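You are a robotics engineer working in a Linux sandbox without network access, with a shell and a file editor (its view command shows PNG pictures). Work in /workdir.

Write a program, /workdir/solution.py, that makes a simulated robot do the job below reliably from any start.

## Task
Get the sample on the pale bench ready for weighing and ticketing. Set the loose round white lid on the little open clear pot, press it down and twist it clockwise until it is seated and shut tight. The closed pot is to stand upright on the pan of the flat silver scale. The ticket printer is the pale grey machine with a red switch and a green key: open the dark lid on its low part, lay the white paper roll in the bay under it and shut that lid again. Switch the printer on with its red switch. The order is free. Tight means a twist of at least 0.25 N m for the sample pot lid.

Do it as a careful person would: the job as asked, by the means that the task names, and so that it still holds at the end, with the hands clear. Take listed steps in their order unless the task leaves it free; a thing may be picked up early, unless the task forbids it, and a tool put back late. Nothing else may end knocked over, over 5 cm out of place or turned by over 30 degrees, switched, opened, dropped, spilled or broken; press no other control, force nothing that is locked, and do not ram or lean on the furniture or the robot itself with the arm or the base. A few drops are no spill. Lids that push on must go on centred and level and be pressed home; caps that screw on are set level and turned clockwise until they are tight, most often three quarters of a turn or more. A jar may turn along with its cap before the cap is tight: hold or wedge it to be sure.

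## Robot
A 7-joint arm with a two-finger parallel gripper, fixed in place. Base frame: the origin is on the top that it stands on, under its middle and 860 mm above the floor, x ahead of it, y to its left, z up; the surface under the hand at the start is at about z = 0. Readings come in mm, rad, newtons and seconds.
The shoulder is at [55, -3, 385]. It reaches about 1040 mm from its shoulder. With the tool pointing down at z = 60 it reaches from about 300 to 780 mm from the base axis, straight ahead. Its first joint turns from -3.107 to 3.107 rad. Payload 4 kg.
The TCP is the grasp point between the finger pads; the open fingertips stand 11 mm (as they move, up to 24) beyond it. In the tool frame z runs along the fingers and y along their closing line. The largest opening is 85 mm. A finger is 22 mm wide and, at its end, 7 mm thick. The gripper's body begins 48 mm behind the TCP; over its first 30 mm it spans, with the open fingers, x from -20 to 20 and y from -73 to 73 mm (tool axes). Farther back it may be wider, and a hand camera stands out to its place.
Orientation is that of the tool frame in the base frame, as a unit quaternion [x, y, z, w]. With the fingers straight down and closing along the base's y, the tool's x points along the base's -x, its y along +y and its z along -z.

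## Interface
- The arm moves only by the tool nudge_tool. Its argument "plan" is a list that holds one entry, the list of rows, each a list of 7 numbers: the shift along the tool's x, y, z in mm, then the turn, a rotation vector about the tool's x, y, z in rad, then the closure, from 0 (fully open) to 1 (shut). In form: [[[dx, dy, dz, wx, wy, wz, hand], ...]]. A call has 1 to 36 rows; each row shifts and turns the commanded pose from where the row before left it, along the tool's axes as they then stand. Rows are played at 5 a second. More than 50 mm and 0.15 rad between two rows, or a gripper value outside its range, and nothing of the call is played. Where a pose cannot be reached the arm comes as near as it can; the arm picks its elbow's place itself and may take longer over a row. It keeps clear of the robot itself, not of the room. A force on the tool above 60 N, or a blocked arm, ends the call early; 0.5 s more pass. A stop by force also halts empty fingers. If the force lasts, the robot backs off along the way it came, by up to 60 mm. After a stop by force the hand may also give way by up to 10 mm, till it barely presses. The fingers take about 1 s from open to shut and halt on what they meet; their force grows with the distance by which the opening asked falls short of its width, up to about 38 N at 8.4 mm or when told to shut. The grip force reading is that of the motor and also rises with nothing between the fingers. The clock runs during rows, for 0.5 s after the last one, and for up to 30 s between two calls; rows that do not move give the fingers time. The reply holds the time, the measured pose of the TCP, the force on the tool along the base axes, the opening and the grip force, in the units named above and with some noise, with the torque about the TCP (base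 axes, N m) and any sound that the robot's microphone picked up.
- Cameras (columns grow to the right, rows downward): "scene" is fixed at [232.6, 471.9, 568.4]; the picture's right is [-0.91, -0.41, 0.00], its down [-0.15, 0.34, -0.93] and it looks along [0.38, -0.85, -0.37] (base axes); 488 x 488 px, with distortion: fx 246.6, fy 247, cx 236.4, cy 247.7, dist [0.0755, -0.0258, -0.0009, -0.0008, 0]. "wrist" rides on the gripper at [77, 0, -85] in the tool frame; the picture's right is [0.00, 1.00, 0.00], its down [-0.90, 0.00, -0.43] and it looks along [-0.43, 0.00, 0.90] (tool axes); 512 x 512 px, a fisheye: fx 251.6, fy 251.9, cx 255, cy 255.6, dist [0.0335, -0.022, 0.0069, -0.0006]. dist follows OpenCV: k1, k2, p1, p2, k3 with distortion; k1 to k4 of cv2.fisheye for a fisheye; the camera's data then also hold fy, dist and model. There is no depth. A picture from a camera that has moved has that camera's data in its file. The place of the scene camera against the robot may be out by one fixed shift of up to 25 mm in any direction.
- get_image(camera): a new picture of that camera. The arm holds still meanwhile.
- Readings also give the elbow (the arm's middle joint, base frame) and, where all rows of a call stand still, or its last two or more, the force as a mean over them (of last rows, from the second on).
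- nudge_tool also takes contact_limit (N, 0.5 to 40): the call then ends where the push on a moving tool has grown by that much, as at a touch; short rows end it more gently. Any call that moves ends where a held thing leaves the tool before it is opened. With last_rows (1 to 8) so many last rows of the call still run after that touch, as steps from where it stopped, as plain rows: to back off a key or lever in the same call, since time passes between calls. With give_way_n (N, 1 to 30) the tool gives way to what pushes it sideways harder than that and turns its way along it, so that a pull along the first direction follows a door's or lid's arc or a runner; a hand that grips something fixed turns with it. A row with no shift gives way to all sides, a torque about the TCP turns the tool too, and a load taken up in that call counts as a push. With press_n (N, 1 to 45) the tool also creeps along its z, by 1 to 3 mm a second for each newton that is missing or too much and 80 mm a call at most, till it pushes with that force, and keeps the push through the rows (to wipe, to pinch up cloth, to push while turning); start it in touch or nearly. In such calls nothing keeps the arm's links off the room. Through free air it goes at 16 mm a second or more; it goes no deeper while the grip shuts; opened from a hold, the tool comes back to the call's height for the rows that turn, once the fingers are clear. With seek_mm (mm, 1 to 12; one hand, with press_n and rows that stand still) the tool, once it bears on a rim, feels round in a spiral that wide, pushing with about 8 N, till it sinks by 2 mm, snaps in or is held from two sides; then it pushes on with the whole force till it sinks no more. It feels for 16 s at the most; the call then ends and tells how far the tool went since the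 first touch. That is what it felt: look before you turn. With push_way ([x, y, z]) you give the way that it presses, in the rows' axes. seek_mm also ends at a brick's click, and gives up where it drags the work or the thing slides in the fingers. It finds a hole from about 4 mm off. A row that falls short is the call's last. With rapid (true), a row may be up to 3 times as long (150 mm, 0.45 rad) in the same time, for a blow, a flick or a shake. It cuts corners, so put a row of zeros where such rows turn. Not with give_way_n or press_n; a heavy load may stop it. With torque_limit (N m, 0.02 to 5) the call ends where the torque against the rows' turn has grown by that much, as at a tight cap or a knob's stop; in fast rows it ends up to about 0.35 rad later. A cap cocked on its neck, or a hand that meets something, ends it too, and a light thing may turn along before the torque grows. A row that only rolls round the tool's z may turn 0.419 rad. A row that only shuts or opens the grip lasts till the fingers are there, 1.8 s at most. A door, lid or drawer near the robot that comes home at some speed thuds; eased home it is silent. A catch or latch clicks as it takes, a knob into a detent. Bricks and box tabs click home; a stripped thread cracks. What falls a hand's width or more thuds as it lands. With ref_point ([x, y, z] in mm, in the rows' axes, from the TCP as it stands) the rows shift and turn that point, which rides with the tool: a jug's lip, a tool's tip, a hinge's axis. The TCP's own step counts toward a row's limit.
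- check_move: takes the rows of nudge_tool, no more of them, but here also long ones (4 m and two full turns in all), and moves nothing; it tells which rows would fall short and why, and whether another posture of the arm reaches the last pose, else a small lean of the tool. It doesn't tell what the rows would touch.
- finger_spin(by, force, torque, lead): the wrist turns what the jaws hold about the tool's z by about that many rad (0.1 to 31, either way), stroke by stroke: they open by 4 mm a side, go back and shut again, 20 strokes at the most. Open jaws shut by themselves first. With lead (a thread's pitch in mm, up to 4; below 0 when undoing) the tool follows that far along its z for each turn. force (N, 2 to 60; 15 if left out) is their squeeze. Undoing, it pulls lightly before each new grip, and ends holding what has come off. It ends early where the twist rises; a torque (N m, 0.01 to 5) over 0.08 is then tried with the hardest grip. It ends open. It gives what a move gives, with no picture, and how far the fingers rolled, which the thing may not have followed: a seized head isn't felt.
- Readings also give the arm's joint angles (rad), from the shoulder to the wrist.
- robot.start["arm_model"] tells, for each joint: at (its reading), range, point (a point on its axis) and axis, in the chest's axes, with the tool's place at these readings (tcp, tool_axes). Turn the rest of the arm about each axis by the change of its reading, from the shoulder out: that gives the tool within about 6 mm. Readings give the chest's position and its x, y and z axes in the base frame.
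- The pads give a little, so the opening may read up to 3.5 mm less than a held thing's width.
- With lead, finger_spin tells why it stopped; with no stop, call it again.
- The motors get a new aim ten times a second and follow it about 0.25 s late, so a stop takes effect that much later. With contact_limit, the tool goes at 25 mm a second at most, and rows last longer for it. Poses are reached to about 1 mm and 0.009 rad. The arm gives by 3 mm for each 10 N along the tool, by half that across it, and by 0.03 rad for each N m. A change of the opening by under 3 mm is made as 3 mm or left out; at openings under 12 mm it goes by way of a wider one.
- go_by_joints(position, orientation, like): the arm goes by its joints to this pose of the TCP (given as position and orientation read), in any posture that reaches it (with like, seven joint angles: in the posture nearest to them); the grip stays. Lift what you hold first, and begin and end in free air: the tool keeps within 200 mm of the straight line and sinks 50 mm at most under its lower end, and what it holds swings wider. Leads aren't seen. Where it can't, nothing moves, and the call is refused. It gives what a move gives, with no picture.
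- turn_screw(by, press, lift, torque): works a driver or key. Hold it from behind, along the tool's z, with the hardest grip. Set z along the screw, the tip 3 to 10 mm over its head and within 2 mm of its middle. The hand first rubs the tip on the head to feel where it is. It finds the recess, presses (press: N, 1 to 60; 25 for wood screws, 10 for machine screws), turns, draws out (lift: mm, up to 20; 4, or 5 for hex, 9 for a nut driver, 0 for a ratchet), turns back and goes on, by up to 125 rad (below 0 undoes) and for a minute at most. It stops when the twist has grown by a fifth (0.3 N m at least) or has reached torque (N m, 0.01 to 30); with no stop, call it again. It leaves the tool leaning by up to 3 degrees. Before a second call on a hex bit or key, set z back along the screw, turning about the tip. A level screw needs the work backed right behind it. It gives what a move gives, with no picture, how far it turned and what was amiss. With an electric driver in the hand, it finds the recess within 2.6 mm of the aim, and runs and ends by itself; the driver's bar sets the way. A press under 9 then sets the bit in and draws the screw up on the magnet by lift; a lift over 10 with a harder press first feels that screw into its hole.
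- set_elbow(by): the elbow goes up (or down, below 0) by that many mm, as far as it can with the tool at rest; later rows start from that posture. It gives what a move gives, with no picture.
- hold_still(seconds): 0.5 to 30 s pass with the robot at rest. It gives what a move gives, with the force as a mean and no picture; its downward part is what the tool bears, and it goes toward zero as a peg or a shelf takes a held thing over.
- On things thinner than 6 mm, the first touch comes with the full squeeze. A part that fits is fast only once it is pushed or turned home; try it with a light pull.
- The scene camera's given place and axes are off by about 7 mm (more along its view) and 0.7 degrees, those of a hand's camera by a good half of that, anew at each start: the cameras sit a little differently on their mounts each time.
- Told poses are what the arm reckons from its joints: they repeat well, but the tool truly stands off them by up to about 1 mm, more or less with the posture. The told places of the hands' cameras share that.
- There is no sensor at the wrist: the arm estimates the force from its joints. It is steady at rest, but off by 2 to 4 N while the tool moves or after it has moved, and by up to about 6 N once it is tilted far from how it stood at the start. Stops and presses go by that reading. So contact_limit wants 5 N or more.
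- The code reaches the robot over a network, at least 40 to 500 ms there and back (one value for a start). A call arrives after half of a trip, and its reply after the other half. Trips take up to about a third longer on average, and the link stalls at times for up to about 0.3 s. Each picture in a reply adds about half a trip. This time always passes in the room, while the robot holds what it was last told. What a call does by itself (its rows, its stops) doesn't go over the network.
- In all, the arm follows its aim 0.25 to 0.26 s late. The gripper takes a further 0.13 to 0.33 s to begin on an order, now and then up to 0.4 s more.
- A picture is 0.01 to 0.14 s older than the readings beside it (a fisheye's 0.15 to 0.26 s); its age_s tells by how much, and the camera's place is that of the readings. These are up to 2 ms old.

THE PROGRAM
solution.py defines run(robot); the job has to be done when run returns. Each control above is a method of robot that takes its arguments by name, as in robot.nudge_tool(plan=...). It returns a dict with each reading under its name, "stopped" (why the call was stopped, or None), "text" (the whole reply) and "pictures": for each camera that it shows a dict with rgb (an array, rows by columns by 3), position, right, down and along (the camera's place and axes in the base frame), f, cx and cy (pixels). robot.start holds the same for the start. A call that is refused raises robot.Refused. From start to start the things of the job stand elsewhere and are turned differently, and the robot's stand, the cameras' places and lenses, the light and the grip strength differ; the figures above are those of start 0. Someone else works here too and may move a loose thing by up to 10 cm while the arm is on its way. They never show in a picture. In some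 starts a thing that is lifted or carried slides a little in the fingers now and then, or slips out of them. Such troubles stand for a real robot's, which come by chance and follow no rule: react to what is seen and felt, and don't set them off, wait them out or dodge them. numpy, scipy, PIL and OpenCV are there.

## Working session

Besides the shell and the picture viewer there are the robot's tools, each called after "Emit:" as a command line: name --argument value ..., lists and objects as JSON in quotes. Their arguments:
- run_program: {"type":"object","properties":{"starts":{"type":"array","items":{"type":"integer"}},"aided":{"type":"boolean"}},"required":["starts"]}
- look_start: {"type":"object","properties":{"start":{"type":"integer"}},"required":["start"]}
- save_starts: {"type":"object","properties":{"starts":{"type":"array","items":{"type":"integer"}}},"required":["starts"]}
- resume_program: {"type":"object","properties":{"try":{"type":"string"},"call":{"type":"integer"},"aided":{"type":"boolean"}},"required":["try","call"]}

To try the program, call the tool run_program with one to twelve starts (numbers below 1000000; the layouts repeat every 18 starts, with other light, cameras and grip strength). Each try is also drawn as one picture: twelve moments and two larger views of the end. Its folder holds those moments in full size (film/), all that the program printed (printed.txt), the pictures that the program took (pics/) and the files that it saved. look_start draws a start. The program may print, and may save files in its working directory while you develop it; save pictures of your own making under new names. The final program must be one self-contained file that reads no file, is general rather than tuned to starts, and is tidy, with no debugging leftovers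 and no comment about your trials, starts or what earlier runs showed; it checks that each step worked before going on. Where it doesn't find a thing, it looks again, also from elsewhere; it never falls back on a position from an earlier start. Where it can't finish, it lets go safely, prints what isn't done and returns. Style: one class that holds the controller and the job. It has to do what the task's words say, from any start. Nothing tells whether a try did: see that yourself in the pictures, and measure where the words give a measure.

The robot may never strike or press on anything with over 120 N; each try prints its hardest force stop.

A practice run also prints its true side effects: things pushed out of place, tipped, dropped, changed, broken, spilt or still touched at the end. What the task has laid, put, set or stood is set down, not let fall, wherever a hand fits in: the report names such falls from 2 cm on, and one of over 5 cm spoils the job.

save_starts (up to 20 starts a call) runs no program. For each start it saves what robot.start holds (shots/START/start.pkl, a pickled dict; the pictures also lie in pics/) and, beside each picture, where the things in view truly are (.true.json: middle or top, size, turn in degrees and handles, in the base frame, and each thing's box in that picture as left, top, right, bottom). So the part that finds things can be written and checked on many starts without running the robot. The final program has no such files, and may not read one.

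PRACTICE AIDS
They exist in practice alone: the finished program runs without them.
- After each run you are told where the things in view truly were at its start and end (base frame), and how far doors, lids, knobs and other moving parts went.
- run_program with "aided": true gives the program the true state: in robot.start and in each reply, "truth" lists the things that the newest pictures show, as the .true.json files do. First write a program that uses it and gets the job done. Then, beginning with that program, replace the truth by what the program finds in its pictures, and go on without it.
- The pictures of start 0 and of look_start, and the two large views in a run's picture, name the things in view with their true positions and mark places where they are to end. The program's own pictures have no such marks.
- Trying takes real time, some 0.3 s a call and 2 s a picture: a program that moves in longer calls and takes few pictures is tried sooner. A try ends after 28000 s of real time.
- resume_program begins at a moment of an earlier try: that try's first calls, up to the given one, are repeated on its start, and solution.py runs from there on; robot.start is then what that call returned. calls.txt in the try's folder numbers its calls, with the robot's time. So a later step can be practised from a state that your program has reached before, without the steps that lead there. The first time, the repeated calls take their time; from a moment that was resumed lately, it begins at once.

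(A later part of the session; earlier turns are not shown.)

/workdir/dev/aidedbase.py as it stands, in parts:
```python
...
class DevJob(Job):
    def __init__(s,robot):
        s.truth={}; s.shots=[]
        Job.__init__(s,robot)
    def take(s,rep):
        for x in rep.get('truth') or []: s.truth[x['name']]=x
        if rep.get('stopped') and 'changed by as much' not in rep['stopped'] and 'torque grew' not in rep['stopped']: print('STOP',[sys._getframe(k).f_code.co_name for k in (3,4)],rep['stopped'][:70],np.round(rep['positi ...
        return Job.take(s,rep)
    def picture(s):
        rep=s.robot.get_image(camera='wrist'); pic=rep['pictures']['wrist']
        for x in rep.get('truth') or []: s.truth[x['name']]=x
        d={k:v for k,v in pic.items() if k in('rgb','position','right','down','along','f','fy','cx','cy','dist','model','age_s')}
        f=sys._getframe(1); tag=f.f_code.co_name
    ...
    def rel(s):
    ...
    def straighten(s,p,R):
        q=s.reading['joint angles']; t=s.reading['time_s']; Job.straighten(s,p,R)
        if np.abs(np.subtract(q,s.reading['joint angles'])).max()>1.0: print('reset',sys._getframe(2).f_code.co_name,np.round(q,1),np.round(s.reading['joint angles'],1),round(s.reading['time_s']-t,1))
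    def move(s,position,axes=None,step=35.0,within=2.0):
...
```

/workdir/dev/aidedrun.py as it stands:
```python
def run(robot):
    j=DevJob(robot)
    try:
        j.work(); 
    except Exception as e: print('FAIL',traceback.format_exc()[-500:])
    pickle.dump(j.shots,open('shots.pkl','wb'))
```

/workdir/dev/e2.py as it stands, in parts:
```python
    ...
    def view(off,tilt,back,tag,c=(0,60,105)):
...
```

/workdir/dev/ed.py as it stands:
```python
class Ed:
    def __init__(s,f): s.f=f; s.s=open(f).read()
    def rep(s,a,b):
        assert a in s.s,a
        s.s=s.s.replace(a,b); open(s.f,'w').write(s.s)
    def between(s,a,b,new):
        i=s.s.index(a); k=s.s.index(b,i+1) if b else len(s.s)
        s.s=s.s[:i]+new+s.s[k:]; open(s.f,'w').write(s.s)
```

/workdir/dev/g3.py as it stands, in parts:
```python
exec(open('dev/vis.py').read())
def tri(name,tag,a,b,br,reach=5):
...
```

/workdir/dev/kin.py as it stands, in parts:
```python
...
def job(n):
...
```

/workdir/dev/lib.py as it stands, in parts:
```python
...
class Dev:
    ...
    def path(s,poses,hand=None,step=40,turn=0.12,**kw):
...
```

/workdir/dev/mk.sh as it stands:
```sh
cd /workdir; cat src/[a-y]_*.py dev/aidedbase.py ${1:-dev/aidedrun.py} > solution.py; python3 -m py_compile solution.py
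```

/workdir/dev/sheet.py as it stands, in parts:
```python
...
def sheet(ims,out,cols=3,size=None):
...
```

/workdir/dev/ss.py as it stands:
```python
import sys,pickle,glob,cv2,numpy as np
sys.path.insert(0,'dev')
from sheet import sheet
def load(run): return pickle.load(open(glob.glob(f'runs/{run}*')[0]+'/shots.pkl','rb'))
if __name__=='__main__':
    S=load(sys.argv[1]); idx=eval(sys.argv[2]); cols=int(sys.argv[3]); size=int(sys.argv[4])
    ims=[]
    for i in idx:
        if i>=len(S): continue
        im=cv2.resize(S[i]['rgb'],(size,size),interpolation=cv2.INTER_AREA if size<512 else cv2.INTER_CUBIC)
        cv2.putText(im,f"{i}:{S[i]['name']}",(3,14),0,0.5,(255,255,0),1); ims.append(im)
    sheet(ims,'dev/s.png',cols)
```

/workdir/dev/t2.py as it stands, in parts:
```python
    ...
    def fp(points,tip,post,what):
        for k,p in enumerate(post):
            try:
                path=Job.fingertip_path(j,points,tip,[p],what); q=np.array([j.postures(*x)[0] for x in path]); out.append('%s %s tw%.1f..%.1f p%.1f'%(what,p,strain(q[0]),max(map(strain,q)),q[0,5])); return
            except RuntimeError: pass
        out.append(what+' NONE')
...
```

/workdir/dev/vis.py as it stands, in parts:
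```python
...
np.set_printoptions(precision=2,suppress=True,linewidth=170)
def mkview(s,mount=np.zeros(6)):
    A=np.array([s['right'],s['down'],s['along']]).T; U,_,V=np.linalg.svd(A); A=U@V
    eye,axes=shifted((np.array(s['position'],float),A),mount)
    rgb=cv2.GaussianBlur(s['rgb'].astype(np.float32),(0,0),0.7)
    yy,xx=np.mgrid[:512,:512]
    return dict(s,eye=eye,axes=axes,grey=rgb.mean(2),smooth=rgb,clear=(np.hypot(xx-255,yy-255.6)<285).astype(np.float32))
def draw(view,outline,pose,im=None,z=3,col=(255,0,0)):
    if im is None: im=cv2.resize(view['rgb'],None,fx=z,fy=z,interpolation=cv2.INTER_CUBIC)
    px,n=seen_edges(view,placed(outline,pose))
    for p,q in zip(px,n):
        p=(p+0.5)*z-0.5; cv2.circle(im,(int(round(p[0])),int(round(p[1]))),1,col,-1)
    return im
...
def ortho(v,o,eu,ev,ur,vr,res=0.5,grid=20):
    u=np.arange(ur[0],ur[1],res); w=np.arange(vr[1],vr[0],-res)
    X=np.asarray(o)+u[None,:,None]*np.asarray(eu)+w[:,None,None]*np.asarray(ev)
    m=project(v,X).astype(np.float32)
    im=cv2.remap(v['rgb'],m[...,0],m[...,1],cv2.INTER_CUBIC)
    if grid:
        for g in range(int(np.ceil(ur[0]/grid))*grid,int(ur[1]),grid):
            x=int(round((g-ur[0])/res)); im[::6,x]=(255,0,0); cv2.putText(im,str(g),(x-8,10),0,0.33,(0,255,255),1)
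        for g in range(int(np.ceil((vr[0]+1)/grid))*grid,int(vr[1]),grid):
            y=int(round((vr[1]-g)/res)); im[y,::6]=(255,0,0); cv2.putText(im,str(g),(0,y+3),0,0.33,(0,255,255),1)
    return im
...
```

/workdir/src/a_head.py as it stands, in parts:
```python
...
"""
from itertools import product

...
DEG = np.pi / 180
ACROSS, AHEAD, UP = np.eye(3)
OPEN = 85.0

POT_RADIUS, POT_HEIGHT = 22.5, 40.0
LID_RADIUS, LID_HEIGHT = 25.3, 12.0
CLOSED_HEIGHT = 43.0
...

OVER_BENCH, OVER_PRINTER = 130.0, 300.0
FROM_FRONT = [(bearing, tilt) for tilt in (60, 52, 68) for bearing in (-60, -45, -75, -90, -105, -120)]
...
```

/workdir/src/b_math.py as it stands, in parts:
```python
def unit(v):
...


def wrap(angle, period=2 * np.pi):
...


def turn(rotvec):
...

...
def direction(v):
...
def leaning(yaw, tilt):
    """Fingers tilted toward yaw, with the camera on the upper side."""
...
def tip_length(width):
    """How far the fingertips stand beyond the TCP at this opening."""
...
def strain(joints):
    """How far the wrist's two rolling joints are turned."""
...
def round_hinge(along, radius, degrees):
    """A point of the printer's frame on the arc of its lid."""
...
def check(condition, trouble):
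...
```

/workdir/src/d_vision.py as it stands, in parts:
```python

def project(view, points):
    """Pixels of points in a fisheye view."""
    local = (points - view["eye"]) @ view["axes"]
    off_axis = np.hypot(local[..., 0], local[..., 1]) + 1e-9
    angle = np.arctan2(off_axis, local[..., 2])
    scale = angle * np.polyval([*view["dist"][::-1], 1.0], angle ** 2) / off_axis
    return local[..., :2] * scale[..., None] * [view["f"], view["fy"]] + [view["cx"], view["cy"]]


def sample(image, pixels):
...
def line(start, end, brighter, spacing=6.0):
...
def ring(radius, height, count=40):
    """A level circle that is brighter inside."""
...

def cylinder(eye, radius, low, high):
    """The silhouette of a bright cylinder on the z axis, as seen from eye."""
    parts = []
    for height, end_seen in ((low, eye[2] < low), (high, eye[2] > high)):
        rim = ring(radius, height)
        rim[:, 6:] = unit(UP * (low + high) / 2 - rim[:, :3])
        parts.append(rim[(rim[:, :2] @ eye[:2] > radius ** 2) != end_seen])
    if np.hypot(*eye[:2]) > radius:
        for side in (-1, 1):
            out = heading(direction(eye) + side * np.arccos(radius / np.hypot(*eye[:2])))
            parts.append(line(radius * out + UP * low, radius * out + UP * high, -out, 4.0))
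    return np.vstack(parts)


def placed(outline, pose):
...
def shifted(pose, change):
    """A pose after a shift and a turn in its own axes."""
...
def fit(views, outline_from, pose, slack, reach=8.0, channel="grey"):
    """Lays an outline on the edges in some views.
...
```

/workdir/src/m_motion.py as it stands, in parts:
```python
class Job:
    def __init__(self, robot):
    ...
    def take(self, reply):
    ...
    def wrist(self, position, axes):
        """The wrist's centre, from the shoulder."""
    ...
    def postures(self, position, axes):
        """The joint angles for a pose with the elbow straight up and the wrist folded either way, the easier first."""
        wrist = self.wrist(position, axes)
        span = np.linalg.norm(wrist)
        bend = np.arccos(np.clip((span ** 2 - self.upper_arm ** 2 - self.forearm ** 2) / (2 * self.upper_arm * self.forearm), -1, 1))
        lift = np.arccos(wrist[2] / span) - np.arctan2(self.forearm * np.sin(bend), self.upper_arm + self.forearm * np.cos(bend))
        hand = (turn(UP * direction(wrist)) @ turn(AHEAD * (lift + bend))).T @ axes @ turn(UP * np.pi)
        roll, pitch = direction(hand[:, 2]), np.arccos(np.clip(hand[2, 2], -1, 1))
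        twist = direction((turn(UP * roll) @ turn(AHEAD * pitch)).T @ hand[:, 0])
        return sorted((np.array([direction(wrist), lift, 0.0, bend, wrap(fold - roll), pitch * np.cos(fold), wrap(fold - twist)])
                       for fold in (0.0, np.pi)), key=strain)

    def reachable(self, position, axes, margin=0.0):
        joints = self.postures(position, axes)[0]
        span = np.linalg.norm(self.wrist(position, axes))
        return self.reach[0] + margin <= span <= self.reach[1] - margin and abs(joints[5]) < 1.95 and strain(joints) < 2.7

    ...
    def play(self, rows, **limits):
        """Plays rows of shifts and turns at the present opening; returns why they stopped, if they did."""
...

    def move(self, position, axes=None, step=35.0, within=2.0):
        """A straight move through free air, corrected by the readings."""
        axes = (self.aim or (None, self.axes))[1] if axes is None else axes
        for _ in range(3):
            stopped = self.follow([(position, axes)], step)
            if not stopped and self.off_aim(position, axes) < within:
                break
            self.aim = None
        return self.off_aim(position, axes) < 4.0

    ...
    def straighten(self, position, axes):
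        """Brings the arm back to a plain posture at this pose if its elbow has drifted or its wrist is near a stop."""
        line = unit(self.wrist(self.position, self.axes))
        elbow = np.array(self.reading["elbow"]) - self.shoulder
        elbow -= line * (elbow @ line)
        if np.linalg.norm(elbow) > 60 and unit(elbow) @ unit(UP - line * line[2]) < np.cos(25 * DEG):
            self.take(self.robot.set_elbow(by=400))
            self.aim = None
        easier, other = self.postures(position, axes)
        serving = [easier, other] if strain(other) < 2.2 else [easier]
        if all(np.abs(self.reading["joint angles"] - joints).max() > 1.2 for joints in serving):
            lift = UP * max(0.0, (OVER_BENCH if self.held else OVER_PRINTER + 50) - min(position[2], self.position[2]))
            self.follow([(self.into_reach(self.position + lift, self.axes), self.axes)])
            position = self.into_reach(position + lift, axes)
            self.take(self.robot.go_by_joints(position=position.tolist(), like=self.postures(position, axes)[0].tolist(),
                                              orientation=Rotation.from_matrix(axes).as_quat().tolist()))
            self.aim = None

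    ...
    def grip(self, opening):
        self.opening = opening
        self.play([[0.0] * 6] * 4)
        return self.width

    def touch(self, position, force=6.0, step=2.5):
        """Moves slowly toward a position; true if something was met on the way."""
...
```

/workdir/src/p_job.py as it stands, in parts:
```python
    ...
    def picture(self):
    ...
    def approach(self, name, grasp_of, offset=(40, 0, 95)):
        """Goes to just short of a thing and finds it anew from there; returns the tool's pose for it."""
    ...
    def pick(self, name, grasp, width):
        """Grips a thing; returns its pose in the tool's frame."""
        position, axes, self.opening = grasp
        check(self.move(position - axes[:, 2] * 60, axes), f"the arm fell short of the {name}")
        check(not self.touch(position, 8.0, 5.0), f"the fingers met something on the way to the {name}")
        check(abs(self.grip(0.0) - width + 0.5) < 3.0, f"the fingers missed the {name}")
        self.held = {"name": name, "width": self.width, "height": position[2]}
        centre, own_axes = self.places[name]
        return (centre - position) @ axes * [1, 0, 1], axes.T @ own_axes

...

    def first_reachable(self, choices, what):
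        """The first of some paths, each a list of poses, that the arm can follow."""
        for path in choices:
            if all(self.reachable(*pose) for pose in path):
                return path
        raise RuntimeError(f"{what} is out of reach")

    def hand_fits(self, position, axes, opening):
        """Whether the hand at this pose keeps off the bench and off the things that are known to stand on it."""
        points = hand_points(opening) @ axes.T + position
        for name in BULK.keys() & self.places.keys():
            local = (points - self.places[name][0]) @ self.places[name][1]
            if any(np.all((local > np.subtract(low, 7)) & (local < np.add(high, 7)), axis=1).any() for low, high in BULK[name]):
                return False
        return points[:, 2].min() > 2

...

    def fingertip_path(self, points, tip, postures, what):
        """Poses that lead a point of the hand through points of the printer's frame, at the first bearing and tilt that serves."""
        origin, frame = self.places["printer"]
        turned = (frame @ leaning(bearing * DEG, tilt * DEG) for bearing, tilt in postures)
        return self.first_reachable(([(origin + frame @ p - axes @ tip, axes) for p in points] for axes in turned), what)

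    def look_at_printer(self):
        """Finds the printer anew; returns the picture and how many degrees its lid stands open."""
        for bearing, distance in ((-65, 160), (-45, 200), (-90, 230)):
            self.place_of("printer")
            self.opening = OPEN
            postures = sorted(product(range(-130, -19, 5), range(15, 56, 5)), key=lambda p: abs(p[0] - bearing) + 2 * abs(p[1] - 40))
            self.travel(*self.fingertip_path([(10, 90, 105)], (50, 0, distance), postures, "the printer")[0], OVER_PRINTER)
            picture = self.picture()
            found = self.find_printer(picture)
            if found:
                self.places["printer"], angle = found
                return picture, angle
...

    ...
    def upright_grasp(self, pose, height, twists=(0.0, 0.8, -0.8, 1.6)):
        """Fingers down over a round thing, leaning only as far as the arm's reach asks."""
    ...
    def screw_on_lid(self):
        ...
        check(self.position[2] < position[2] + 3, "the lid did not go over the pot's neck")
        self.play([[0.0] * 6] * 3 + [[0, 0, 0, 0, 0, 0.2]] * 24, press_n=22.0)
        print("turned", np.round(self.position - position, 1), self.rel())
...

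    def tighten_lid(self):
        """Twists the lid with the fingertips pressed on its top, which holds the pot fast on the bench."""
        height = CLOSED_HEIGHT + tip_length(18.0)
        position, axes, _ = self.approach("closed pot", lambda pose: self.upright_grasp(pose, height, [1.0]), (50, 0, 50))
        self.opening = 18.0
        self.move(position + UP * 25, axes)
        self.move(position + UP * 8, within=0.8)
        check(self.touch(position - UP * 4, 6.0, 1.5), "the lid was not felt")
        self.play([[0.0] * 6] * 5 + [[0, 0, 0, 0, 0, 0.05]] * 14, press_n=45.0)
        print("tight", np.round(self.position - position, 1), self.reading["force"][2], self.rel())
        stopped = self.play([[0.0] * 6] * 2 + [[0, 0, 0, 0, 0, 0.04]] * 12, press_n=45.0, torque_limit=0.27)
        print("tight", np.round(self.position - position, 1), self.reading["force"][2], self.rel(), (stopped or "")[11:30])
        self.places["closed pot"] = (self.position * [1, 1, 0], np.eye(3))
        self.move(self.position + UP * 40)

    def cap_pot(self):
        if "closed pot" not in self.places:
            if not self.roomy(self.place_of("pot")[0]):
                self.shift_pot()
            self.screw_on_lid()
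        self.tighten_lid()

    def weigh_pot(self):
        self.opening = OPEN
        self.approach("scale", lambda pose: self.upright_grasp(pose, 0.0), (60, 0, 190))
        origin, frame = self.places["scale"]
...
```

Emit:
resume_program --try "021_start26" --call 133 --aided true

```text
start 26: the program ran to its end; ended at 355 s after 43 calls; force stops 0; side effects: none; picture: runs/025_start26/film.png
truly, at the start (base frame, mm): sample pot middle [366.0, 394.0, 20.0], turned 122.0 degrees; check scale pan top [437.0, 1.0, 18.0], turned -135.0 degrees; ticket roll lid middle [792.0, 101.0, 110.0], turned to -0.0 degrees (shut 0.0, open 105.0); ticket roll middle [639.0, 445.0, 26.0], turned -106.0 degrees; ticket station power switch middle [762.0, 176.0, 72.0], turned to -8.0 degrees (shut -8.0, open 8.0); slate blue tester bottle pump middle [528.0, -231.0, 194.0], slid to -0.0 (shut 0.0, open 8.0); copper brown shampoo bottle pump middle [444.0, -328.0, 206.0], slid to -0.0 (shut 0.0, open 8.0); white price ticket middle [671.0, -389.0, 457.0], turned -135.0 degrees
truly, at the end (base frame, mm): sample pot middle [371.0, 402.0, 20.0], turned 18.0 degrees; check scale pan top [437.0, 1.0, 18.0], turned -135.0 degrees; ticket roll lid middle [792.0, 101.0, 110.0], turned to -0.0 degrees (shut 0.0, open 105.0); ticket station power switch middle [762.0, 176.0, 72.0], turned to 8.0 degrees (shut -8.0, open 8.0); sample pot lid middle [371.0, 402.0, 37.0], turned -122.0 degrees; return slip card middle [534.0, 216.0, 0.0], turned -131.0 degrees; old yellow offer ticket middle [672.0, 346.0, 0.0], turned -147.0 degrees; check scale tare button middle [325.0, 36.0, 19.0], slid to -0.0 (shut 0.0, open 2.0); rubber stamp middle [601.0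, 106.0, 39.0], turned -125.0 degrees; check scale middle [424.0, 14.0, 9.0], turned -135.0 degrees; green print key middle [723.0, 136.0, 73.0], slid to -0.0 (shut 0.0, open 4.0)
truly, parts that move: ticket roll lid turns from 0 (shut) to 105 (open) degrees: -0 at the start, -0 to -0 on the way, -0 at the end; ticket station power switch turns from -8 (shut) to 8 (open) degrees: -8 at the start, -8 to 8 on the way, 8 at the end; slate blue tester bottle pump slides from 0 (shut) to 8 (open) mm: -0 at the start, -0 to -0 on the way, -0 at the end; copper brown shampoo bottle pump slides from 0 (shut) to 8 (open) mm: -0 at the start, -0 to -0 on the way, -0 at the end; check scale tare button slides from 0 (shut) to 2 (open) mm: -0 at the start, -0 to -0 on the way, -0 at the end; green print key slides from 0 (shut) to 4 (open) mm: -0 at the start, -0 to -0 on the way, -0 at the end
[(0.02, 'row 2:'), (0.04, 'row 5:'), (0.06, ''), (0.08, 'row 5:'), (0.04, 'row 5:'), (0.03, '')]
grip [369.4 397.1  45.9] yaw 110 lid -37.0 w 50.8 20.7 F [-1.0, -1.4, 0.4] [369.0, 397.0] 0 (229, 94) 
touch [369.4 397.4  67.4] yaw 109 lid -37.0 w 5.2 0.3 F [0.9, -0.7, 1.8] [369.0, 397.0] 0 (229, 94) stopped in row 9: the force on the tool 
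6.0 [375.4 404.7  66.2] yaw 66 lid -79.0 w 5.6 1.0 F [1.7, -1.7, 42.4] [375.0, 405.0] 0 (221, 60) 
touch [362.4 390.6  67.6] yaw 109 lid -37.0 w 10.4 0.1 F [0.3, -1.1, 2.5] [362.0, 390.0] 0 (221, 102) stopped in row 9: the force on the tool 
10.0 [368.6 398.2  66.3] yaw 67 lid -79.0 w 12.0 3.4 F [-1.6, -1.8, 41.6] [369.0, 398.0] 0 (221, 60) 
STOP ['run', '<module>'] stopped in row 1: the held thing left the tool; the commanded pose is  [367. 395.  67.] 10.4
touch [367.5 395.3  67.4] yaw 109 lid -79.0 w 14.4 0.0 F [0.7, -1.3, 2.5] [367.0, 396.0] 0 (221, 60) stopped in row 8: the force on the tool 
14.0 [372.6 403.9  66.1] yaw 67 lid -122.0 w 16.8 4.0 F [-2.8, -2.7, 45.3] [373.0, 405.0] 0 (219, 19) 
STOP ['run', '<module>'] stopped in row 1: the held thing left the tool; the commanded pose is  [371. 401.  67.] 14.4
```

```bash
cd /workdir; cat > dev/e5.py <<'EOF'
def run(robot):
    j=DevJob(robot); A=j.axes
    def log(t):
        a,b=j.truth['sample pot'],j.truth['sample pot lid']
        print(t,np.round(j.position,1),'w',j.width,j.reading['gripper_force'],'F',np.round(j.reading['force']@j.axes,1),a['centre'][:2],a['tilt'],j.rel(),(j.reading['stopped'] or '')[:40],j.heard)
    j.grip(6.0); j.touch(j.position-UP*12,6.0,1.5)
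    j.play([[0.0]*6]*4+[[0,0,0,0,0,0.15]]*5,press_n=45.0); log('45')
    j.play([[0,0,3.0,0,0,0]]+[[0,0,0,0,0,0.15]]*4); log('deeper')
    j.play([[0.0]*6]*4,press_n=40.0); log('40')
    for s in (1,1,-1,-1,-1,1):
        j.play([[1.5*s,0,0,0,0,0]]*3,press_n=40.0); log(s)
        if j.truth['sample pot']['tilt']>4: break
EOF
sh dev/mk.sh dev/e5.py
```

```text
(no output)
```

Emit:
resume_program --try "021_start26" --call 133 --aided true

```text
start 26: the program ran to its end; ended at 306 s after 11 calls; force stops 0; side effects: pot/cap is still touched; picture: runs/026_start26/film.png
truly, at the start (base frame, mm): sample pot middle [366.0, 394.0, 20.0], turned 122.0 degrees; check scale pan top [437.0, 1.0, 18.0], turned -135.0 degrees; ticket roll lid middle [792.0, 101.0, 110.0], turned to -0.0 degrees (shut 0.0, open 105.0); ticket roll middle [639.0, 445.0, 26.0], turned -106.0 degrees; ticket station power switch middle [762.0, 176.0, 72.0], turned to -8.0 degrees (shut -8.0, open 8.0); slate blue tester bottle pump middle [528.0, -231.0, 194.0], slid to -0.0 (shut 0.0, open 8.0); copper brown shampoo bottle pump middle [444.0, -328.0, 206.0], slid to -0.0 (shut 0.0, open 8.0); white price ticket middle [671.0, -389.0, 457.0], turned -135.0 degrees
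truly, at the end (base frame, mm): sample pot middle [377.0, 406.0, 20.0], turned 29.0 degrees; check scale pan top [437.0, 1.0, 18.0], turned -135.0 degrees; ticket roll lid middle [792.0, 101.0, 110.0], turned to -0.0 degrees (shut 0.0, open 105.0); ticket station power switch middle [762.0, 176.0, 72.0], turned to 8.0 degrees (shut -8.0, open 8.0); sample pot lid middle [377.0, 406.0, 37.0], turned -112.0 degrees; return slip card middle [534.0, 216.0, 0.0], turned -131.0 degrees; old yellow offer ticket middle [672.0, 346.0, 0.0], turned -147.0 degrees; rubber stamp middle [601.0, 106.0, 39.0], turned -125.0 degrees; check scale middle [424.0, 14.0, 9.0], turned -135.0 degrees; green print key middle [723.0, 136.0, 73.0], slid to -0.0 (shut 0.0, open 4.0)
truly, parts that move: ticket roll lid turns from 0 (shut) to 105 (open) degrees: -0 at the start, -0 to -0 on the way, -0 at the end; ticket station power switch turns from -8 (shut) to 8 (open) degrees: -8 at the start, -8 to 8 on the way, 8 at the end; slate blue tester bottle pump slides from 0 (shut) to 8 (open) mm: -0 at the start, -0 to -0 on the way, -0 at the end; copper brown shampoo bottle pump slides from 0 (shut) to 8 (open) mm: -0 at the start, -0 to -0 on the way, -0 at the end; check scale tare button slides from 0 (shut) to 2 (open) mm: -0 at the start, -0 to -0 on the way, -0 at the end; green print key slides from 0 (shut) to 4 (open) mm: -0 at the start, -0 to -0 on the way, -0 at the end
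45 [376.5 405.1  66.2] w 6.9 1.2 F [ -0.8   1.1 -42.7] [377.0, 405.0] 0 (220, 61)  
deeper [378.3 405.3  66.3] w 6.9 1.5 F [  0.    3.8 -46.6] [379.0, 406.0] 0 (219, 29)  
40 [378.1 405.2  66.4] w 6.4 0.3 F [  1.5   2.3 -39.9] [378.0, 406.0] 0 (218, 29)  
1 [378.2 405.8  66.3] w 6.4 1.5 F [ -2.9   2.7 -41.5] [378.0, 406.0] 0 (219, 29)  
1 [379.3 406.9  66.1] w 6.9 1.4 F [ -8.    3.2 -41.8] [379.0, 407.0] 0 (219, 29)  
-1 [379.6 406.8  66.2] w 6.0 1.0 F [  0.7   1.3 -38.2] [380.0, 407.0] 0 (219, 29)  
-1 [378.9 406.4  66.3] w 6.0 0.3 F [  5.6   1.2 -38.3] [379.0, 407.0] 1 (218, 29)  
-1 [377.6 405.5  66.4] w 6.4 0.4 F [  9.5   0.5 -38.4] [378.0, 407.0] 1 (218, 29)  
1 [377.4 405.6  66.3] w 6.4 0.0 F [  2.3   1.1 -42.4] [377.0, 406.0] 0 (219, 29)
```

```bash
cd /workdir; python3 - <<'EOF'
import sys; sys.path.insert(0,'dev')
from ed import Ed
e=Ed('dev/e5.py'); e.between("    j.play([[0,0,3.0",None,'''    for s in (1,1,1,1,1,-2,-2,-1,-1,-1,-1):
        j.play([[2.0*s,0,0,0,0,0]]*3,press_n=40.0); log(s)
        if j.truth['sample pot']['tilt']>3: break
''')
EOF
sh dev/mk.sh dev/e5.py
```

```text
(no output)
```

Emit:
resume_program --try "021_start26" --call 133 --aided true

```text
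start 26: the program ran to its end; ended at 310 s after 14 calls; force stops 0; side effects: pot/cap is still touched; picture: runs/027_start26/film.png
truly, at the start (base frame, mm): sample pot middle [366.0, 394.0, 20.0], turned 122.0 degrees; check scale pan top [437.0, 1.0, 18.0], turned -135.0 degrees; ticket roll lid middle [792.0, 101.0, 110.0], turned to -0.0 degrees (shut 0.0, open 105.0); ticket roll middle [639.0, 445.0, 26.0], turned -106.0 degrees; ticket station power switch middle [762.0, 176.0, 72.0], turned to -8.0 degrees (shut -8.0, open 8.0); slate blue tester bottle pump middle [528.0, -231.0, 194.0], slid to -0.0 (shut 0.0, open 8.0); copper brown shampoo bottle pump middle [444.0, -328.0, 206.0], slid to -0.0 (shut 0.0, open 8.0); white price ticket middle [671.0, -389.0, 457.0], turned -135.0 degrees
truly, at the end (base frame, mm): sample pot middle [372.0, 397.0, 20.0], turned 61.0 degrees; ticket roll lid middle [792.0, 101.0, 110.0], turned to -0.0 degrees (shut 0.0, open 105.0); ticket station power switch middle [762.0, 176.0, 72.0], turned to 8.0 degrees (shut -8.0, open 8.0); sample pot lid middle [372.0, 397.0, 37.0], turned -79.0 degrees; return slip card middle [534.0, 216.0, 0.0], turned -131.0 degrees; old yellow offer ticket middle [672.0, 346.0, 0.0], turned -147.0 degrees; rubber stamp middle [601.0, 106.0, 39.0], turned -125.0 degrees; check scale middle [424.0, 14.0, 9.0], turned -135.0 degrees; green print key middle [723.0, 136.0, 73.0], slid to -0.0 (shut 0.0, open 4.0)
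truly, parts that move: ticket roll lid turns from 0 (shut) to 105 (open) degrees: -0 at the start, -0 to -0 on the way, -0 at the end; ticket station power switch turns from -8 (shut) to 8 (open) degrees: -8 at the start, -8 to 8 on the way, 8 at the end; slate blue tester bottle pump slides from 0 (shut) to 8 (open) mm: -0 at the start, -0 to -0 on the way, -0 at the end; copper brown shampoo bottle pump slides from 0 (shut) to 8 (open) mm: -0 at the start, -0 to -0 on the way, -0 at the end; check scale tare button slides from 0 (shut) to 2 (open) mm: -0 at the start, -0 to -0 on the way, -0 at the end; green print key slides from 0 (shut) to 4 (open) mm: -0 at the start, -0 to -0 on the way, -0 at the end
45 [376.5 405.1  66.2] w 6.9 1.2 F [ -0.8   1.1 -42.7] [377.0, 405.0] 0 (220, 61)  
1 [377.  406.1  66.3] w 6.9 1.0 F [ -7.4   0.1 -41.8] [377.0, 406.0] 0 (221, 60)  
1 [377.9 408.3  66.4] w 6.9 1.1 F [-12.6   1.4 -43.3] [378.0, 408.0] 0 (221, 60)  
1 [381.1 415.4  66.4] w 6.9 1.4 F [ -9.3   1.8 -39. ] [381.0, 415.0] 0 (221, 60)  
1 [383.4 421.1  66.2] w 6.9 1.3 F [ -9.2   2.  -38.5] [384.0, 421.0] 0 (221, 60)  
1 [385.6 425.9  66.2] w 6.9 2.0 F [-11.9   1.1 -40.4] [386.0, 426.0] 0 (221, 60)  
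-2 [385.  425.1  66.3] w 6.9 1.0 F [  6.2   1.3 -35.1] [386.0, 426.0] 1 (221, 60)  
-2 [381.2 417.4  66.7] w 6.9 1.4 F [ 11.2   0.9 -38.9] [382.0, 419.0] 1 (220, 61)  
-1 [379.3 413.3  66.7] w 6.9 0.6 F [ 10.9   1.7 -39.5] [380.0, 415.0] 2 (220, 61)  
-1 [376.9 407.7  66.5] w 6.9 1.6 F [ 11.6   1.5 -40.7] [378.0, 409.0] 1 (220, 61)  
-1 [374.5 402.8  66.7] w 6.9 0.7 F [ 12.3   2.8 -39.5] [375.0, 404.0] 1 (221, 60)  
-1 [371.4 396.1  66.4] w 6.9 1.2 F [ 10.9   3.5 -40.1] [372.0, 397.0] 1 (221, 60)
```

```bash
cd /workdir; cat > dev/t.py <<'EOF'
from ed import Ed
p=Ed('src/p_job.py')
p.between('    def tighten_lid','    def cap_pot','''    def tighten_lid(self):
        """Twists the lid with the nearly shut fingertips pressed on its top, which holds the pot fast on the bench."""
        opening = 6.0
        position, axes, _ = self.approach("closed pot", lambda pose: self.upright_grasp(pose, CLOSED_HEIGHT + tip_length(opening), [1.2]))
        self.opening = opening
        self.move(position + UP * 25, axes)
        self.move(position + UP * 8, within=0.8)
        check(self.touch(position - UP * 4, 6.0, 1.5), "the lid was not felt")
        twist = [[0, 0, 0, 0, 0, 0.15]]
        self.play([STILL] * 4 + twist * 5, press_n=45.0)
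        print("tight", np.round(self.position - position, 1), self.reading["force"][2], self.rel())
        for _ in range(4):
            if 35 < self.reading["force"][2] < FULL_PRESS - 2:
                self.play([[0, 0, 0.4 * (FULL_PRESS - self.reading["force"][2]), 0, 0, 0]])
        print(self.reading["force"][2], end=" ")
        self.play(twist * 4)
        print("tight", np.round(self.position - position, 1), self.reading["force"][2], self.width, self.reading["gripper_force"], self.rel(), end=" ")
        tight = self.play(twist * 4, torque_limit=TIGHT + 0.02) and abs(self.position[2] - position[2]) < 4
        print((self.reading["stopped"] or "")[11:30], self.rel())
        self.places["closed pot"] = (self.position * [1, 1, 0], np.eye(3))
        self.play([[0, 0, -15, 0, 0, 0]] * 3)
        self.move(self.places["closed pot"][0] + UP * OVER_BENCH)
        check(tight, "the lid did not take the full twist")

''')
p.rep('[[0.0] * 6] * 3','[STILL] * 3')
p.rep('''        self.held = {"name"''','''        print("grip", name, self.width, self.reading["gripper_force"], end="; ")
        self.held = {"name"''')
p.between('    def fingertip_path','    def look_at_printer','''    def fingertip_path(self, points, tip, attitudes, what):
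        """Poses that lead a point of the hand through points of the printer's frame, at the first bearing and tilt that serves."""
        origin, frame = self.places["printer"]
        for (bearing, tilt), roll in product(attitudes, (0, 25, -25)):
            axes = frame @ leaning(bearing * DEG, tilt * DEG)
            path = [(origin + frame @ point - axes @ tip, axes @ turn(UP * roll * DEG)) for point in points]
            if all(self.reachable(*pose) for pose in path):
                return path
        raise RuntimeError(f"{what} is out of reach")

''')
p.between('    def first_reachable','    def hand_fits','')
p.rep('postures = sorted(product','attitudes = sorted(product'); p.rep('distance), postures,','distance), attitudes,')
m=Ed('src/m_motion.py')
m.rep('[[0.0] * 6] * 4','[STILL] * 4')
m.rep('''        return sorted((np.array([direction(wrist), lift, 0.0, bend, wrap(fold - roll), pitch * np.cos(fold), wrap(fold - twist)])
                       for fold in (0.0, np.pi)), key=strain)
''','''        return [np.array([direction(wrist), lift, 0.0, bend, wrap(fold - roll), pitch * np.cos(fold), wrap(fold - twist)])
                for fold in ((0.0, np.pi) if abs(roll) < 2.2 else (np.pi, 0.0))]
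''')
m.rep('the easier first','the usual way first'); m.rep('easier','usual'); m.rep('strain(other) < 2.2','strain(other) < 2.6'); m.rep('strain(joints) < 2.7','strain(joints) < 2.6')
m.rep('''            self.take(self.robot.go_by_joints(position=position.tolist(), like=self.postures(position, axes)[0].tolist(),
                                              orientation=Rotation.from_matrix(axes).as_quat().tolist()))
''','''            with suppress(self.robot.Refused):
                self.take(self.robot.go_by_joints(position=position.tolist(), like=self.postures(position, axes)[0].tolist(),
                                                  orientation=Rotation.from_matrix(axes).as_quat().tolist()))
''')
h=Ed('src/a_head.py'); h.rep('from itertools','from contextlib import suppress\nfrom itertools')
h.rep('OPEN = 85.0\n','OPEN = 85.0\nSTILL = [0.0] * 6\nTIGHT, FULL_PRESS = 0.25, 54.0\n')
t=Ed('dev/t2.py'); t.rep("strain(q[0]),max(map(strain,q)),q[0,5]","q[0,6],max(map(strain,q)),q[0,5]"); t.rep("'%s %s tw","'%s %s r%d tw"); t.rep("(what,p,","(what,p,np.degrees(direction((F@leaning(p[0]*DEG,p[1]*DEG)).T@path[0][1][:,0])),")
a=Ed('dev/aidedbase.py'); a.between("        q=s.reading['joint angles']; t=","    def move","""        Job.straighten(s,p,R)
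""")
a.rep("        Job.__init__(s,robot)\n","""        Job.__init__(s,robot)
        if hasattr(robot,'_g'): return
        g=robot._g=robot.go_by_joints
        def gj(**k):
            print('JUMP',sys._getframe(4).f_code.co_name,np.round(s.reading['joint angles'],1),np.round(k['like'],1))
            try: return g(**k)
            except robot.Refused: print('refused'); raise
        robot.go_by_joints=gj
""")
EOF
PYTHONPATH=dev python3 dev/t.py; sh dev/mk.sh; python3 dev/t2.py; python3 - <<'EOF'
import sys; sys.path.insert(0,'dev')
from ss import load
for s in load('021_start21'):
    if s['name'] in('pot','lid'): print(s['name'],s['by'],s['truth']['sample pot']['centre'],s['truth']['sample pot']['tilt'],s['tool'][0].round(),s['tool'][1][:,2].round(2))
EOF
```

```text
0 L (-65, 40) r0 tw-1.9..1.9 p0.5 | O (-60, 60) r-25 tw-2.4..2.4 p0.8 | S (-20, 55) r0 tw2.1..2.6 p0.6 | W (-60, 60) r-25 tw-2.3..2.3 p0.8
1 L (-65, 40) r0 tw-1.8..1.8 p0.6 | O (-60, 60) r-25 tw-2.2..2.2 p0.8 | S (-20, 55) r0 tw2.2..2.4 p0.5 | W (-60, 60) r0 tw-2.6..2.6 p0.8
2 L (-65, 40) r0 tw-2.0..2.0 p0.6 | O (-60, 60) r-25 tw-2.4..2.4 p0.9 | S (-20, 55) r0 tw2.3..2.5 p0.6 | W (-60, 60) r-25 tw-2.3..2.3 p0.9
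8 L (-65, 40) r0 tw-2.1..2.1 p0.5 | O (-60, 60) r-24 tw-2.5..2.5 p0.9 | S (-20, 55) r0 tw2.4..2.5 p0.6 | W (-60, 60) r-24 tw-2.5..2.5 p0.9
9 L (-65, 40) r0 tw-1.5..1.5 p0.6 | O (-60, 60) r0 tw-2.5..2.5 p0.7 | S (-20, 55) r0 tw1.7..2.5 p0.6 | W (-60, 60) r0 tw-2.5..2.5 p0.7
10 L (-65, 40) r0 tw-2.0..2.0 p0.6 | O (-60, 60) r-24 tw-2.3..2.3 p0.9 | S (-20, 55) r0 tw2.5..2.5 p0.6 | W (-60, 60) r-24 tw-2.3..2.3 p0.9
12 L (-65, 40) r25 tw2.3..2.3 p0.8 | O NONE | S (-20, 55) r24 tw1.7..2.2 p1.7 | W (-60, 60) r-25 tw-2.4..2.4 p1.0
17 L (-65, 40) r0 tw-1.8..1.8 p0.6 | O (-60, 60) r-25 tw-2.3..2.3 p0.8 | S (-20, 55) r0 tw2.1..2.4 p0.6 | W (-60, 60) r-25 tw-2.3..2.3 p0.8
pot shift_pot [275.0, 137.0, 20.0] 0 [270. 134. 130.] [-0.    0.01 -1.  ]
pot shift_pot [311.0, 72.0, 20.0] 0 [270. 134. 130.] [-0.  0. -1.]
pot shift_pot [311.0, 72.0, 20.0] 0 [300.  69. 129.] [-0.  0. -1.]
lid screw_on_lid [426.0, 24.0, 20.0] 0 [594. -72. 117.] [-0. -0. -1.]
pot screw_on_lid [426.0, 24.0, 20.0] 0 [469. -20.  72.] [-0.  0. -1.]
```

```bash
cd /workdir; cat > dev/t3.py <<'EOF'
exec(open('dev/kin.py').read())
j=job(12); o,F=j.places['printer']
pts=[(6, 170, 97), (6, 138, 120)]+[round_hinge(6, 120, a) for a in (45,102)]+[(6,60,280)]
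for b,t in ((-60,60),(-45,60),(-30,60),(-45,50),(-75,60),(-120,60),(-135,60)):
    A=F@leaning(b*DEG,t*DEG); print(b,t,[ (int(np.linalg.norm(j.wrist(o+F@p-A@(11,0,24),A))),*j.postures(o+F@p-A@(11,0,24),A)[0][4:].round(1).tolist()) for p in pts])
EOF
python3 dev/t3.py
```

```text
-60 60 [(337, -1.4, 1.0, -2.9), (338, -1.5, 1.0, -3.0), (344, -1.5, 1.1, 3.0), (406, -1.6, 1.0, 2.7), (359, -1.4, 1.1, 2.7)]
-45 60 [(404, -1.1, 1.1, 3.1), (409, -1.1, 1.1, 3.0), (419, -1.2, 1.1, 2.8), (483, -1.2, 1.2, 2.6), (434, -1.1, 1.2, 2.6)]
-30 60 [(467, -0.9, 1.2, 3.0), (475, -0.9, 1.2, 2.9), (491, -0.9, 1.3, 2.7), (558, -1.0, 1.4, 2.4), (507, -0.9, 1.4, 2.5)]
-45 50 [(379, -1.1, 0.9, 3.1), (388, -1.2, 0.9, 3.0), (411, -1.1, 1.0, 2.7), (484, -1.1, 1.0, 2.4), (438, -1.0, 1.1, 2.4)]
-75 60 [(269, -1.8, 1.1, -2.5), (266, -1.9, 1.1, -2.6), (268, -1.9, 1.1, -3.0), (335, -2.0, 1.0, 3.0), (284, -1.8, 1.0, 2.9)]
-120 60 [(152, -0.7, -2.5, -0.8), (154, -0.5, -2.3, -0.6), (166, -0.4, -1.7, -0.3), (273, -0.5, -1.1, -0.0), (195, -0.5, -1.1, -0.0)]
-135 60 [(188, -0.9, -1.6, -1.0), (197, -0.9, -1.6, -0.8), (219, -0.9, -1.3, -0.3), (324, 2.1, 1.0, -3.0), (246, 2.1, 1.0, -3.0)]
```

```bash
cd /workdir; sed -i 's/product(attitudes, (0, 25, -25))/product(attitudes, (0, 25, -25, 50, -50))/' src/p_job.py; python3 dev/t2.py | grep ^12; python3 - <<'EOF'
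import sys; sys.path.insert(0,'dev')
from ss import *
ims=[]
for r in ('021_start30','021_start21','021_start26'):
    S=load(r); ims+=[cv2.resize(s['rgb'],(300,300),interpolation=cv2.INTER_AREA) for s in S[:6]]
sheet(ims,'dev/s.png',6)
EOF
```

```text
12 L (-65, 40) r25 tw2.3..2.3 p0.8 | O (-60, 60) r50 tw2.5..2.5 p1.0 | S (-20, 55) r24 tw1.7..2.2 p1.7 | W (-60, 60) r-25 tw-2.4..2.4 p1.0
```

View /workdir/dev/s.png

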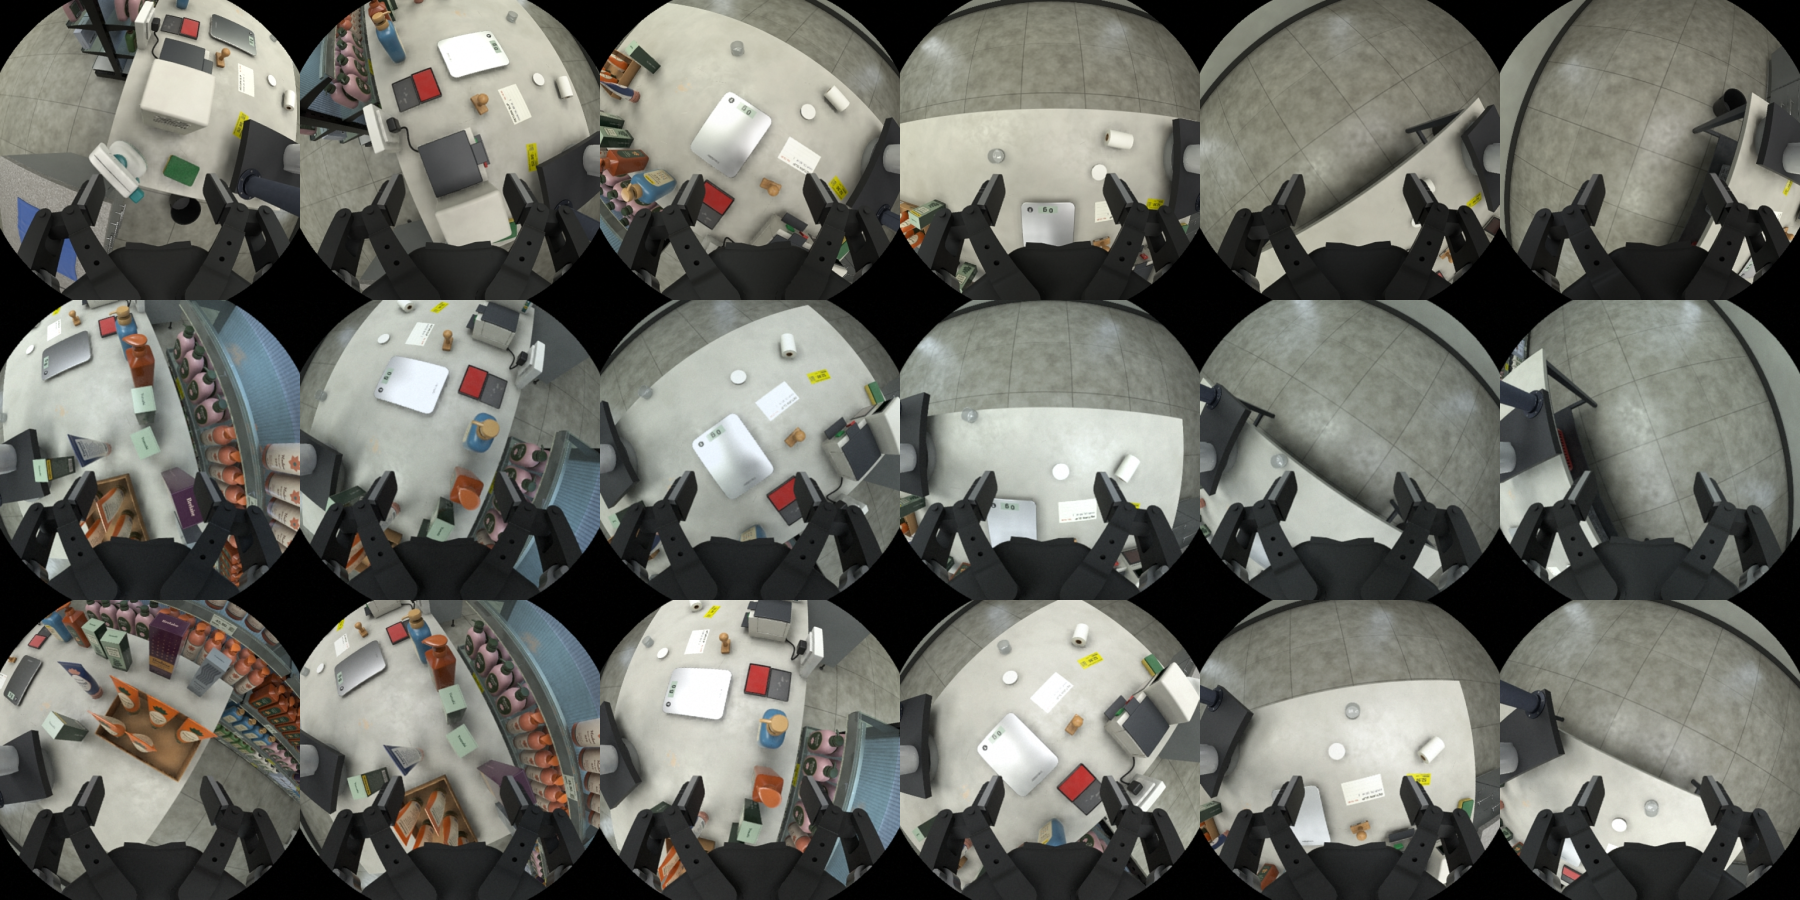

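```bash
cd /workdir; cat > dev/t.py <<'EOF'
from ed import Ed
v=Ed('src/d_vision.py')
v.rep('''def project(view, points):''','''def make_view(picture, mount):
    """A wrist picture with the camera's corrected pose and a mask of where the hand may hide things."""
    left, _, right = np.linalg.svd(np.array([picture["right"], picture["down"], picture["along"]]).T)
    eye, axes = shifted((np.array(picture["position"], float), left @ right), mount)
    rgb = cv2.GaussianBlur(picture["rgb"].astype(np.float32), (0, 0), 0.8)
    centre = np.array([picture["cx"], picture["cy"]])
    clear = cv2.circle(np.zeros(rgb.shape[:2], np.float32), centre.astype(int).tolist(), int(1.12 * picture["f"]), 1.0, -1)
    cv2.fillPoly(clear, [(centre + picture["f"] * np.vstack([HAND_SHADOW, HAND_SHADOW[::-1] * (-1, 1)])).astype(np.int32)], 0.0)
    return dict(picture, eye=eye, axes=axes, rgb=rgb, grey=rgb.mean(2), red=rgb[..., 0].copy(), clear=clear)


def project(view, points):''')
v.rep('''def cylinder(eye''','''def patch(corners):
    """The border of a flat shape that is darker inside."""
    corners = np.array(corners, float)
    ahead = np.roll(corners, -1, 0)
    normal = np.cross(corners, ahead).sum(0)
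    return np.vstack([line(a, b, np.cross(b - a, normal)) for a, b in zip(corners, ahead)])


def inverted(outline):
    return outline * np.repeat([1, 1, -1], 3)


def cylinder(eye''')
v.s+='''

def scan(view, outline_from, centre, span, cell, yaws, channel="grey"):
    """Slides and turns an outline over the level plane through centre; returns the best score and its pose on the bench."""
    eye = view["eye"]

    def flatten(points):
        return (eye + (points - eye) * (centre[2] - eye[2]) / (points[:, 2:] - eye[2]) - centre)[:, :2] / cell

    stencils = []
    for yaw in yaws:
        pose = (centre * [1, 1, 0], turn(UP * yaw))
        outline = placed(outline_from((eye - pose[0]) @ pose[1]), pose)
        spots, along, brighter = (flatten(outline[:, :3] + step) for step in (0.0, outline[:, 3:6], outline[:, 6:]))
        normals = unit(along - spots)[:, ::-1] * [1, -1]
        stencils.append((np.rint(spots).astype(int), normals * np.sign(((brighter - spots) * normals).sum(1, keepdims=True))))
    margin, half = max(np.abs(spots).max() for spots, _ in stencils), int(span / cell / 2)
    steps = np.arange(-half - margin, half + margin + 1) * cell
    pixels = project(view, centre + steps[:, None, None] * ACROSS + steps[None, :, None] * AHEAD)
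    blur = max(0.3, 0.5 * cell * view["f"] / np.linalg.norm(centre - eye))
    plane = np.log(sample(cv2.GaussianBlur(view[channel], (0, 0), blur), pixels) + 10)
    slope = np.dstack(np.gradient(cv2.GaussianBlur(plane, (0, 0), 0.7)))
    slope *= (sample(view["clear"], pixels) / (np.linalg.norm(slope, axis=2) + 0.008))[..., None]
    best = (0.0, None)
    for yaw, (spots, normals) in zip(yaws, stencils):
        kernel = np.zeros((2 * margin + 1, 2 * margin + 1, 2), np.float32)
        np.add.at(kernel, tuple(spots.T + margin), normals / len(spots))
        scores = cv2.matchTemplate(slope.astype(np.float32), kernel, cv2.TM_CCORR)
        if scores.max() > best[0]:
            offset = (np.array(np.unravel_index(scores.argmax(), scores.shape)) - half) * cell
            best = (scores.max(), (np.append(centre[:2] + offset, 0.0), turn(UP * yaw)))
    return best
'''
open(v.f,'w').write(v.s)
h=Ed('src/a_head.py'); h.rep('OVER_BENCH, OVER','HAND_SHADOW = np.array([(0.47, 0.11), (0.6, 0.31), (0.86, 0.39), (1.1, 0.8), (1.1, 1.1)])\nOVER_BENCH, OVER')
x=Ed('dev/vis.py'); x.between('def mkview','def draw','''def mkview(s,mount=np.zeros(6)):
    v=make_view(s,mount); v['raw']=s['rgb']; return v
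''')
x.rep("cv2.resize(view['rgb']","cv2.resize(view['raw']"); x.rep("cv2.remap(v['rgb']","cv2.remap(v['raw']")
EOF
PYTHONPATH=dev python3 dev/t.py; cat > dev/cal2.py <<'EOF'
exec(open('dev/vis.py').read())
from scipy.optimize import least_squares
import pickle,os
def calib(run):
    S=[s for s in load(run) if s['name'] in('calibrate','extra','sample pot lid')][:5]
    c0=np.array(S[-1]['truth']['sample pot lid']['centre'],float)*[1,1,0]; obs=[]
    for s in S:
        v=mkview(s); R=ring(25.3,12,60)
        pose,q=fit([v],lambda e:R,(c0,np.eye(3)),[10,10,10,0,0,0],14)
        obs.append((v,project(v,pose[0]+UP*12),q,pose[0][2]))
    def res(x):
        out=[]
        for v,p,q,z in obs:
            e,a=shifted((v['eye'],v['axes']),x[:6]); out.append((project(dict(v,eye=e,axes=a),np.array([x[6],x[7],12]))-p)/0.4)
        return np.concatenate(out+[x[:3]/2.5,x[3:6]/(0.3*DEG)])
    r=least_squares(res,np.r_[np.zeros(6),c0[:2]],x_scale=[1,1,1,.01,.01,.01,1,1])
    print(run,len(S),'mount',r.x[:3],r.x[3:6]/DEG,'err',r.x[6:8]-c0[:2],'max px',np.abs(r.fun[:-6]*.4).max().round(2),'q',np.array([o[2] for o in obs]),'z',np.array([o[3] for o in obs]).round(1))
    return r.x[:6]
M=pickle.load(open('dev/mounts.pkl','rb')) if os.path.exists('dev/mounts.pkl') else {}
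for r in sys.argv[1:]: M[r]=calib(r)
pickle.dump(M,open('dev/mounts.pkl','wb'))
EOF
python3 dev/cal2.py 012_start9 012_start10 012_start12 020_start12 020_start13 020_start14 021_start30 021_start19 021_start21 021_start23 021_start26
```

```text
012_start9 5 mount [ 1.15 -0.42  0.05] [0.15 0.02 0.09] err [-0.42  0.42] max px 0.29 q [1. 1. 1. 1. 1.] z [ 0.6  0.4 -0.9 -0.7 -0.3]
012_start10 5 mount [2.74 1.54 0.29] [-0.07  0.12  0.05] err [-0.41  0.27] max px 0.1 q [1. 1. 1. 1. 1.] z [-2.  -0.1 -2.1 -2.  -2. ]
012_start12 5 mount [ 1.24 -0.16 -0.38] [ 0.06 -0.12 -0.01] err [ 0.5  -0.26] max px 0.74 q [1. 1. 1. 1. 1.] z [-0.8  0.  -0.9 -1.4 -0.5]
020_start12 4 mount [ 1.41  0.01 -1.82] [ 0.07  0.   -0.2 ] err [ 0.43 -0.13] max px 0.56 q [1. 1. 1. 1.] z [-1.4 -1.3 -1.2 -1.3]
020_start13 5 mount [ 0.42 -3.73 -0.84] [ 0.26  0.09 -0.17] err [-0.02  1.34] max px 0.31 q [1. 1. 1. 1. 1.] z [ 0.5 -1.   0.9 -1.  -0.7]
020_start14 5 mount [-0.84 -0.26 -0.32] [ 0.01 -0.06  0.03] err [0.22 0.64] max px 0.09 q [1. 1. 1. 1. 1.] z [-0.9 -1.6 -0.4 -0.1 -1.7]
021_start30 5 mount [-2.51  0.36 -0.23] [-0.12 -0.28  0.15] err [0.79 0.04] max px 0.45 q [1. 1. 1. 1. 1.] z [-1.5 -2.5 -0.9  0.4 -0.7]
021_start19 5 mount [3.64 2.35 0.95] [-0.41  0.03  0.15] err [-0.1  -0.01] max px 0.3 q [1. 1. 1. 1. 1.] z [-2.1  1.2 -1.7 -1.  -1.6]
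021_start21 5 mount [ 3.19  2.16 -0.47] [-0.19  0.2  -0.08] err [ 0.05 -0.21] max px 0.61 q [1. 1. 1. 1. 1.] z [-4.1 -1.7 -4.2 -4.4 -3.3]
021_start23 5 mount [ 0.27 -1.77  3.64] [-0.17  0.25  0.22] err [-0.03 -0.14] max px 0.34 q [1. 1. 1. 1. 1.] z [2.6 5.  1.7 1.9 2.7]
021_start26 5 mount [-2.3  -1.4  -2.91] [-0.2  -0.03 -0.16] err [-0.08 -0.42] max px 0.32 q [1. 1. 1. 1. 1.] z [-3.3 -4.7 -3.7 -4.2 -2.8]
```

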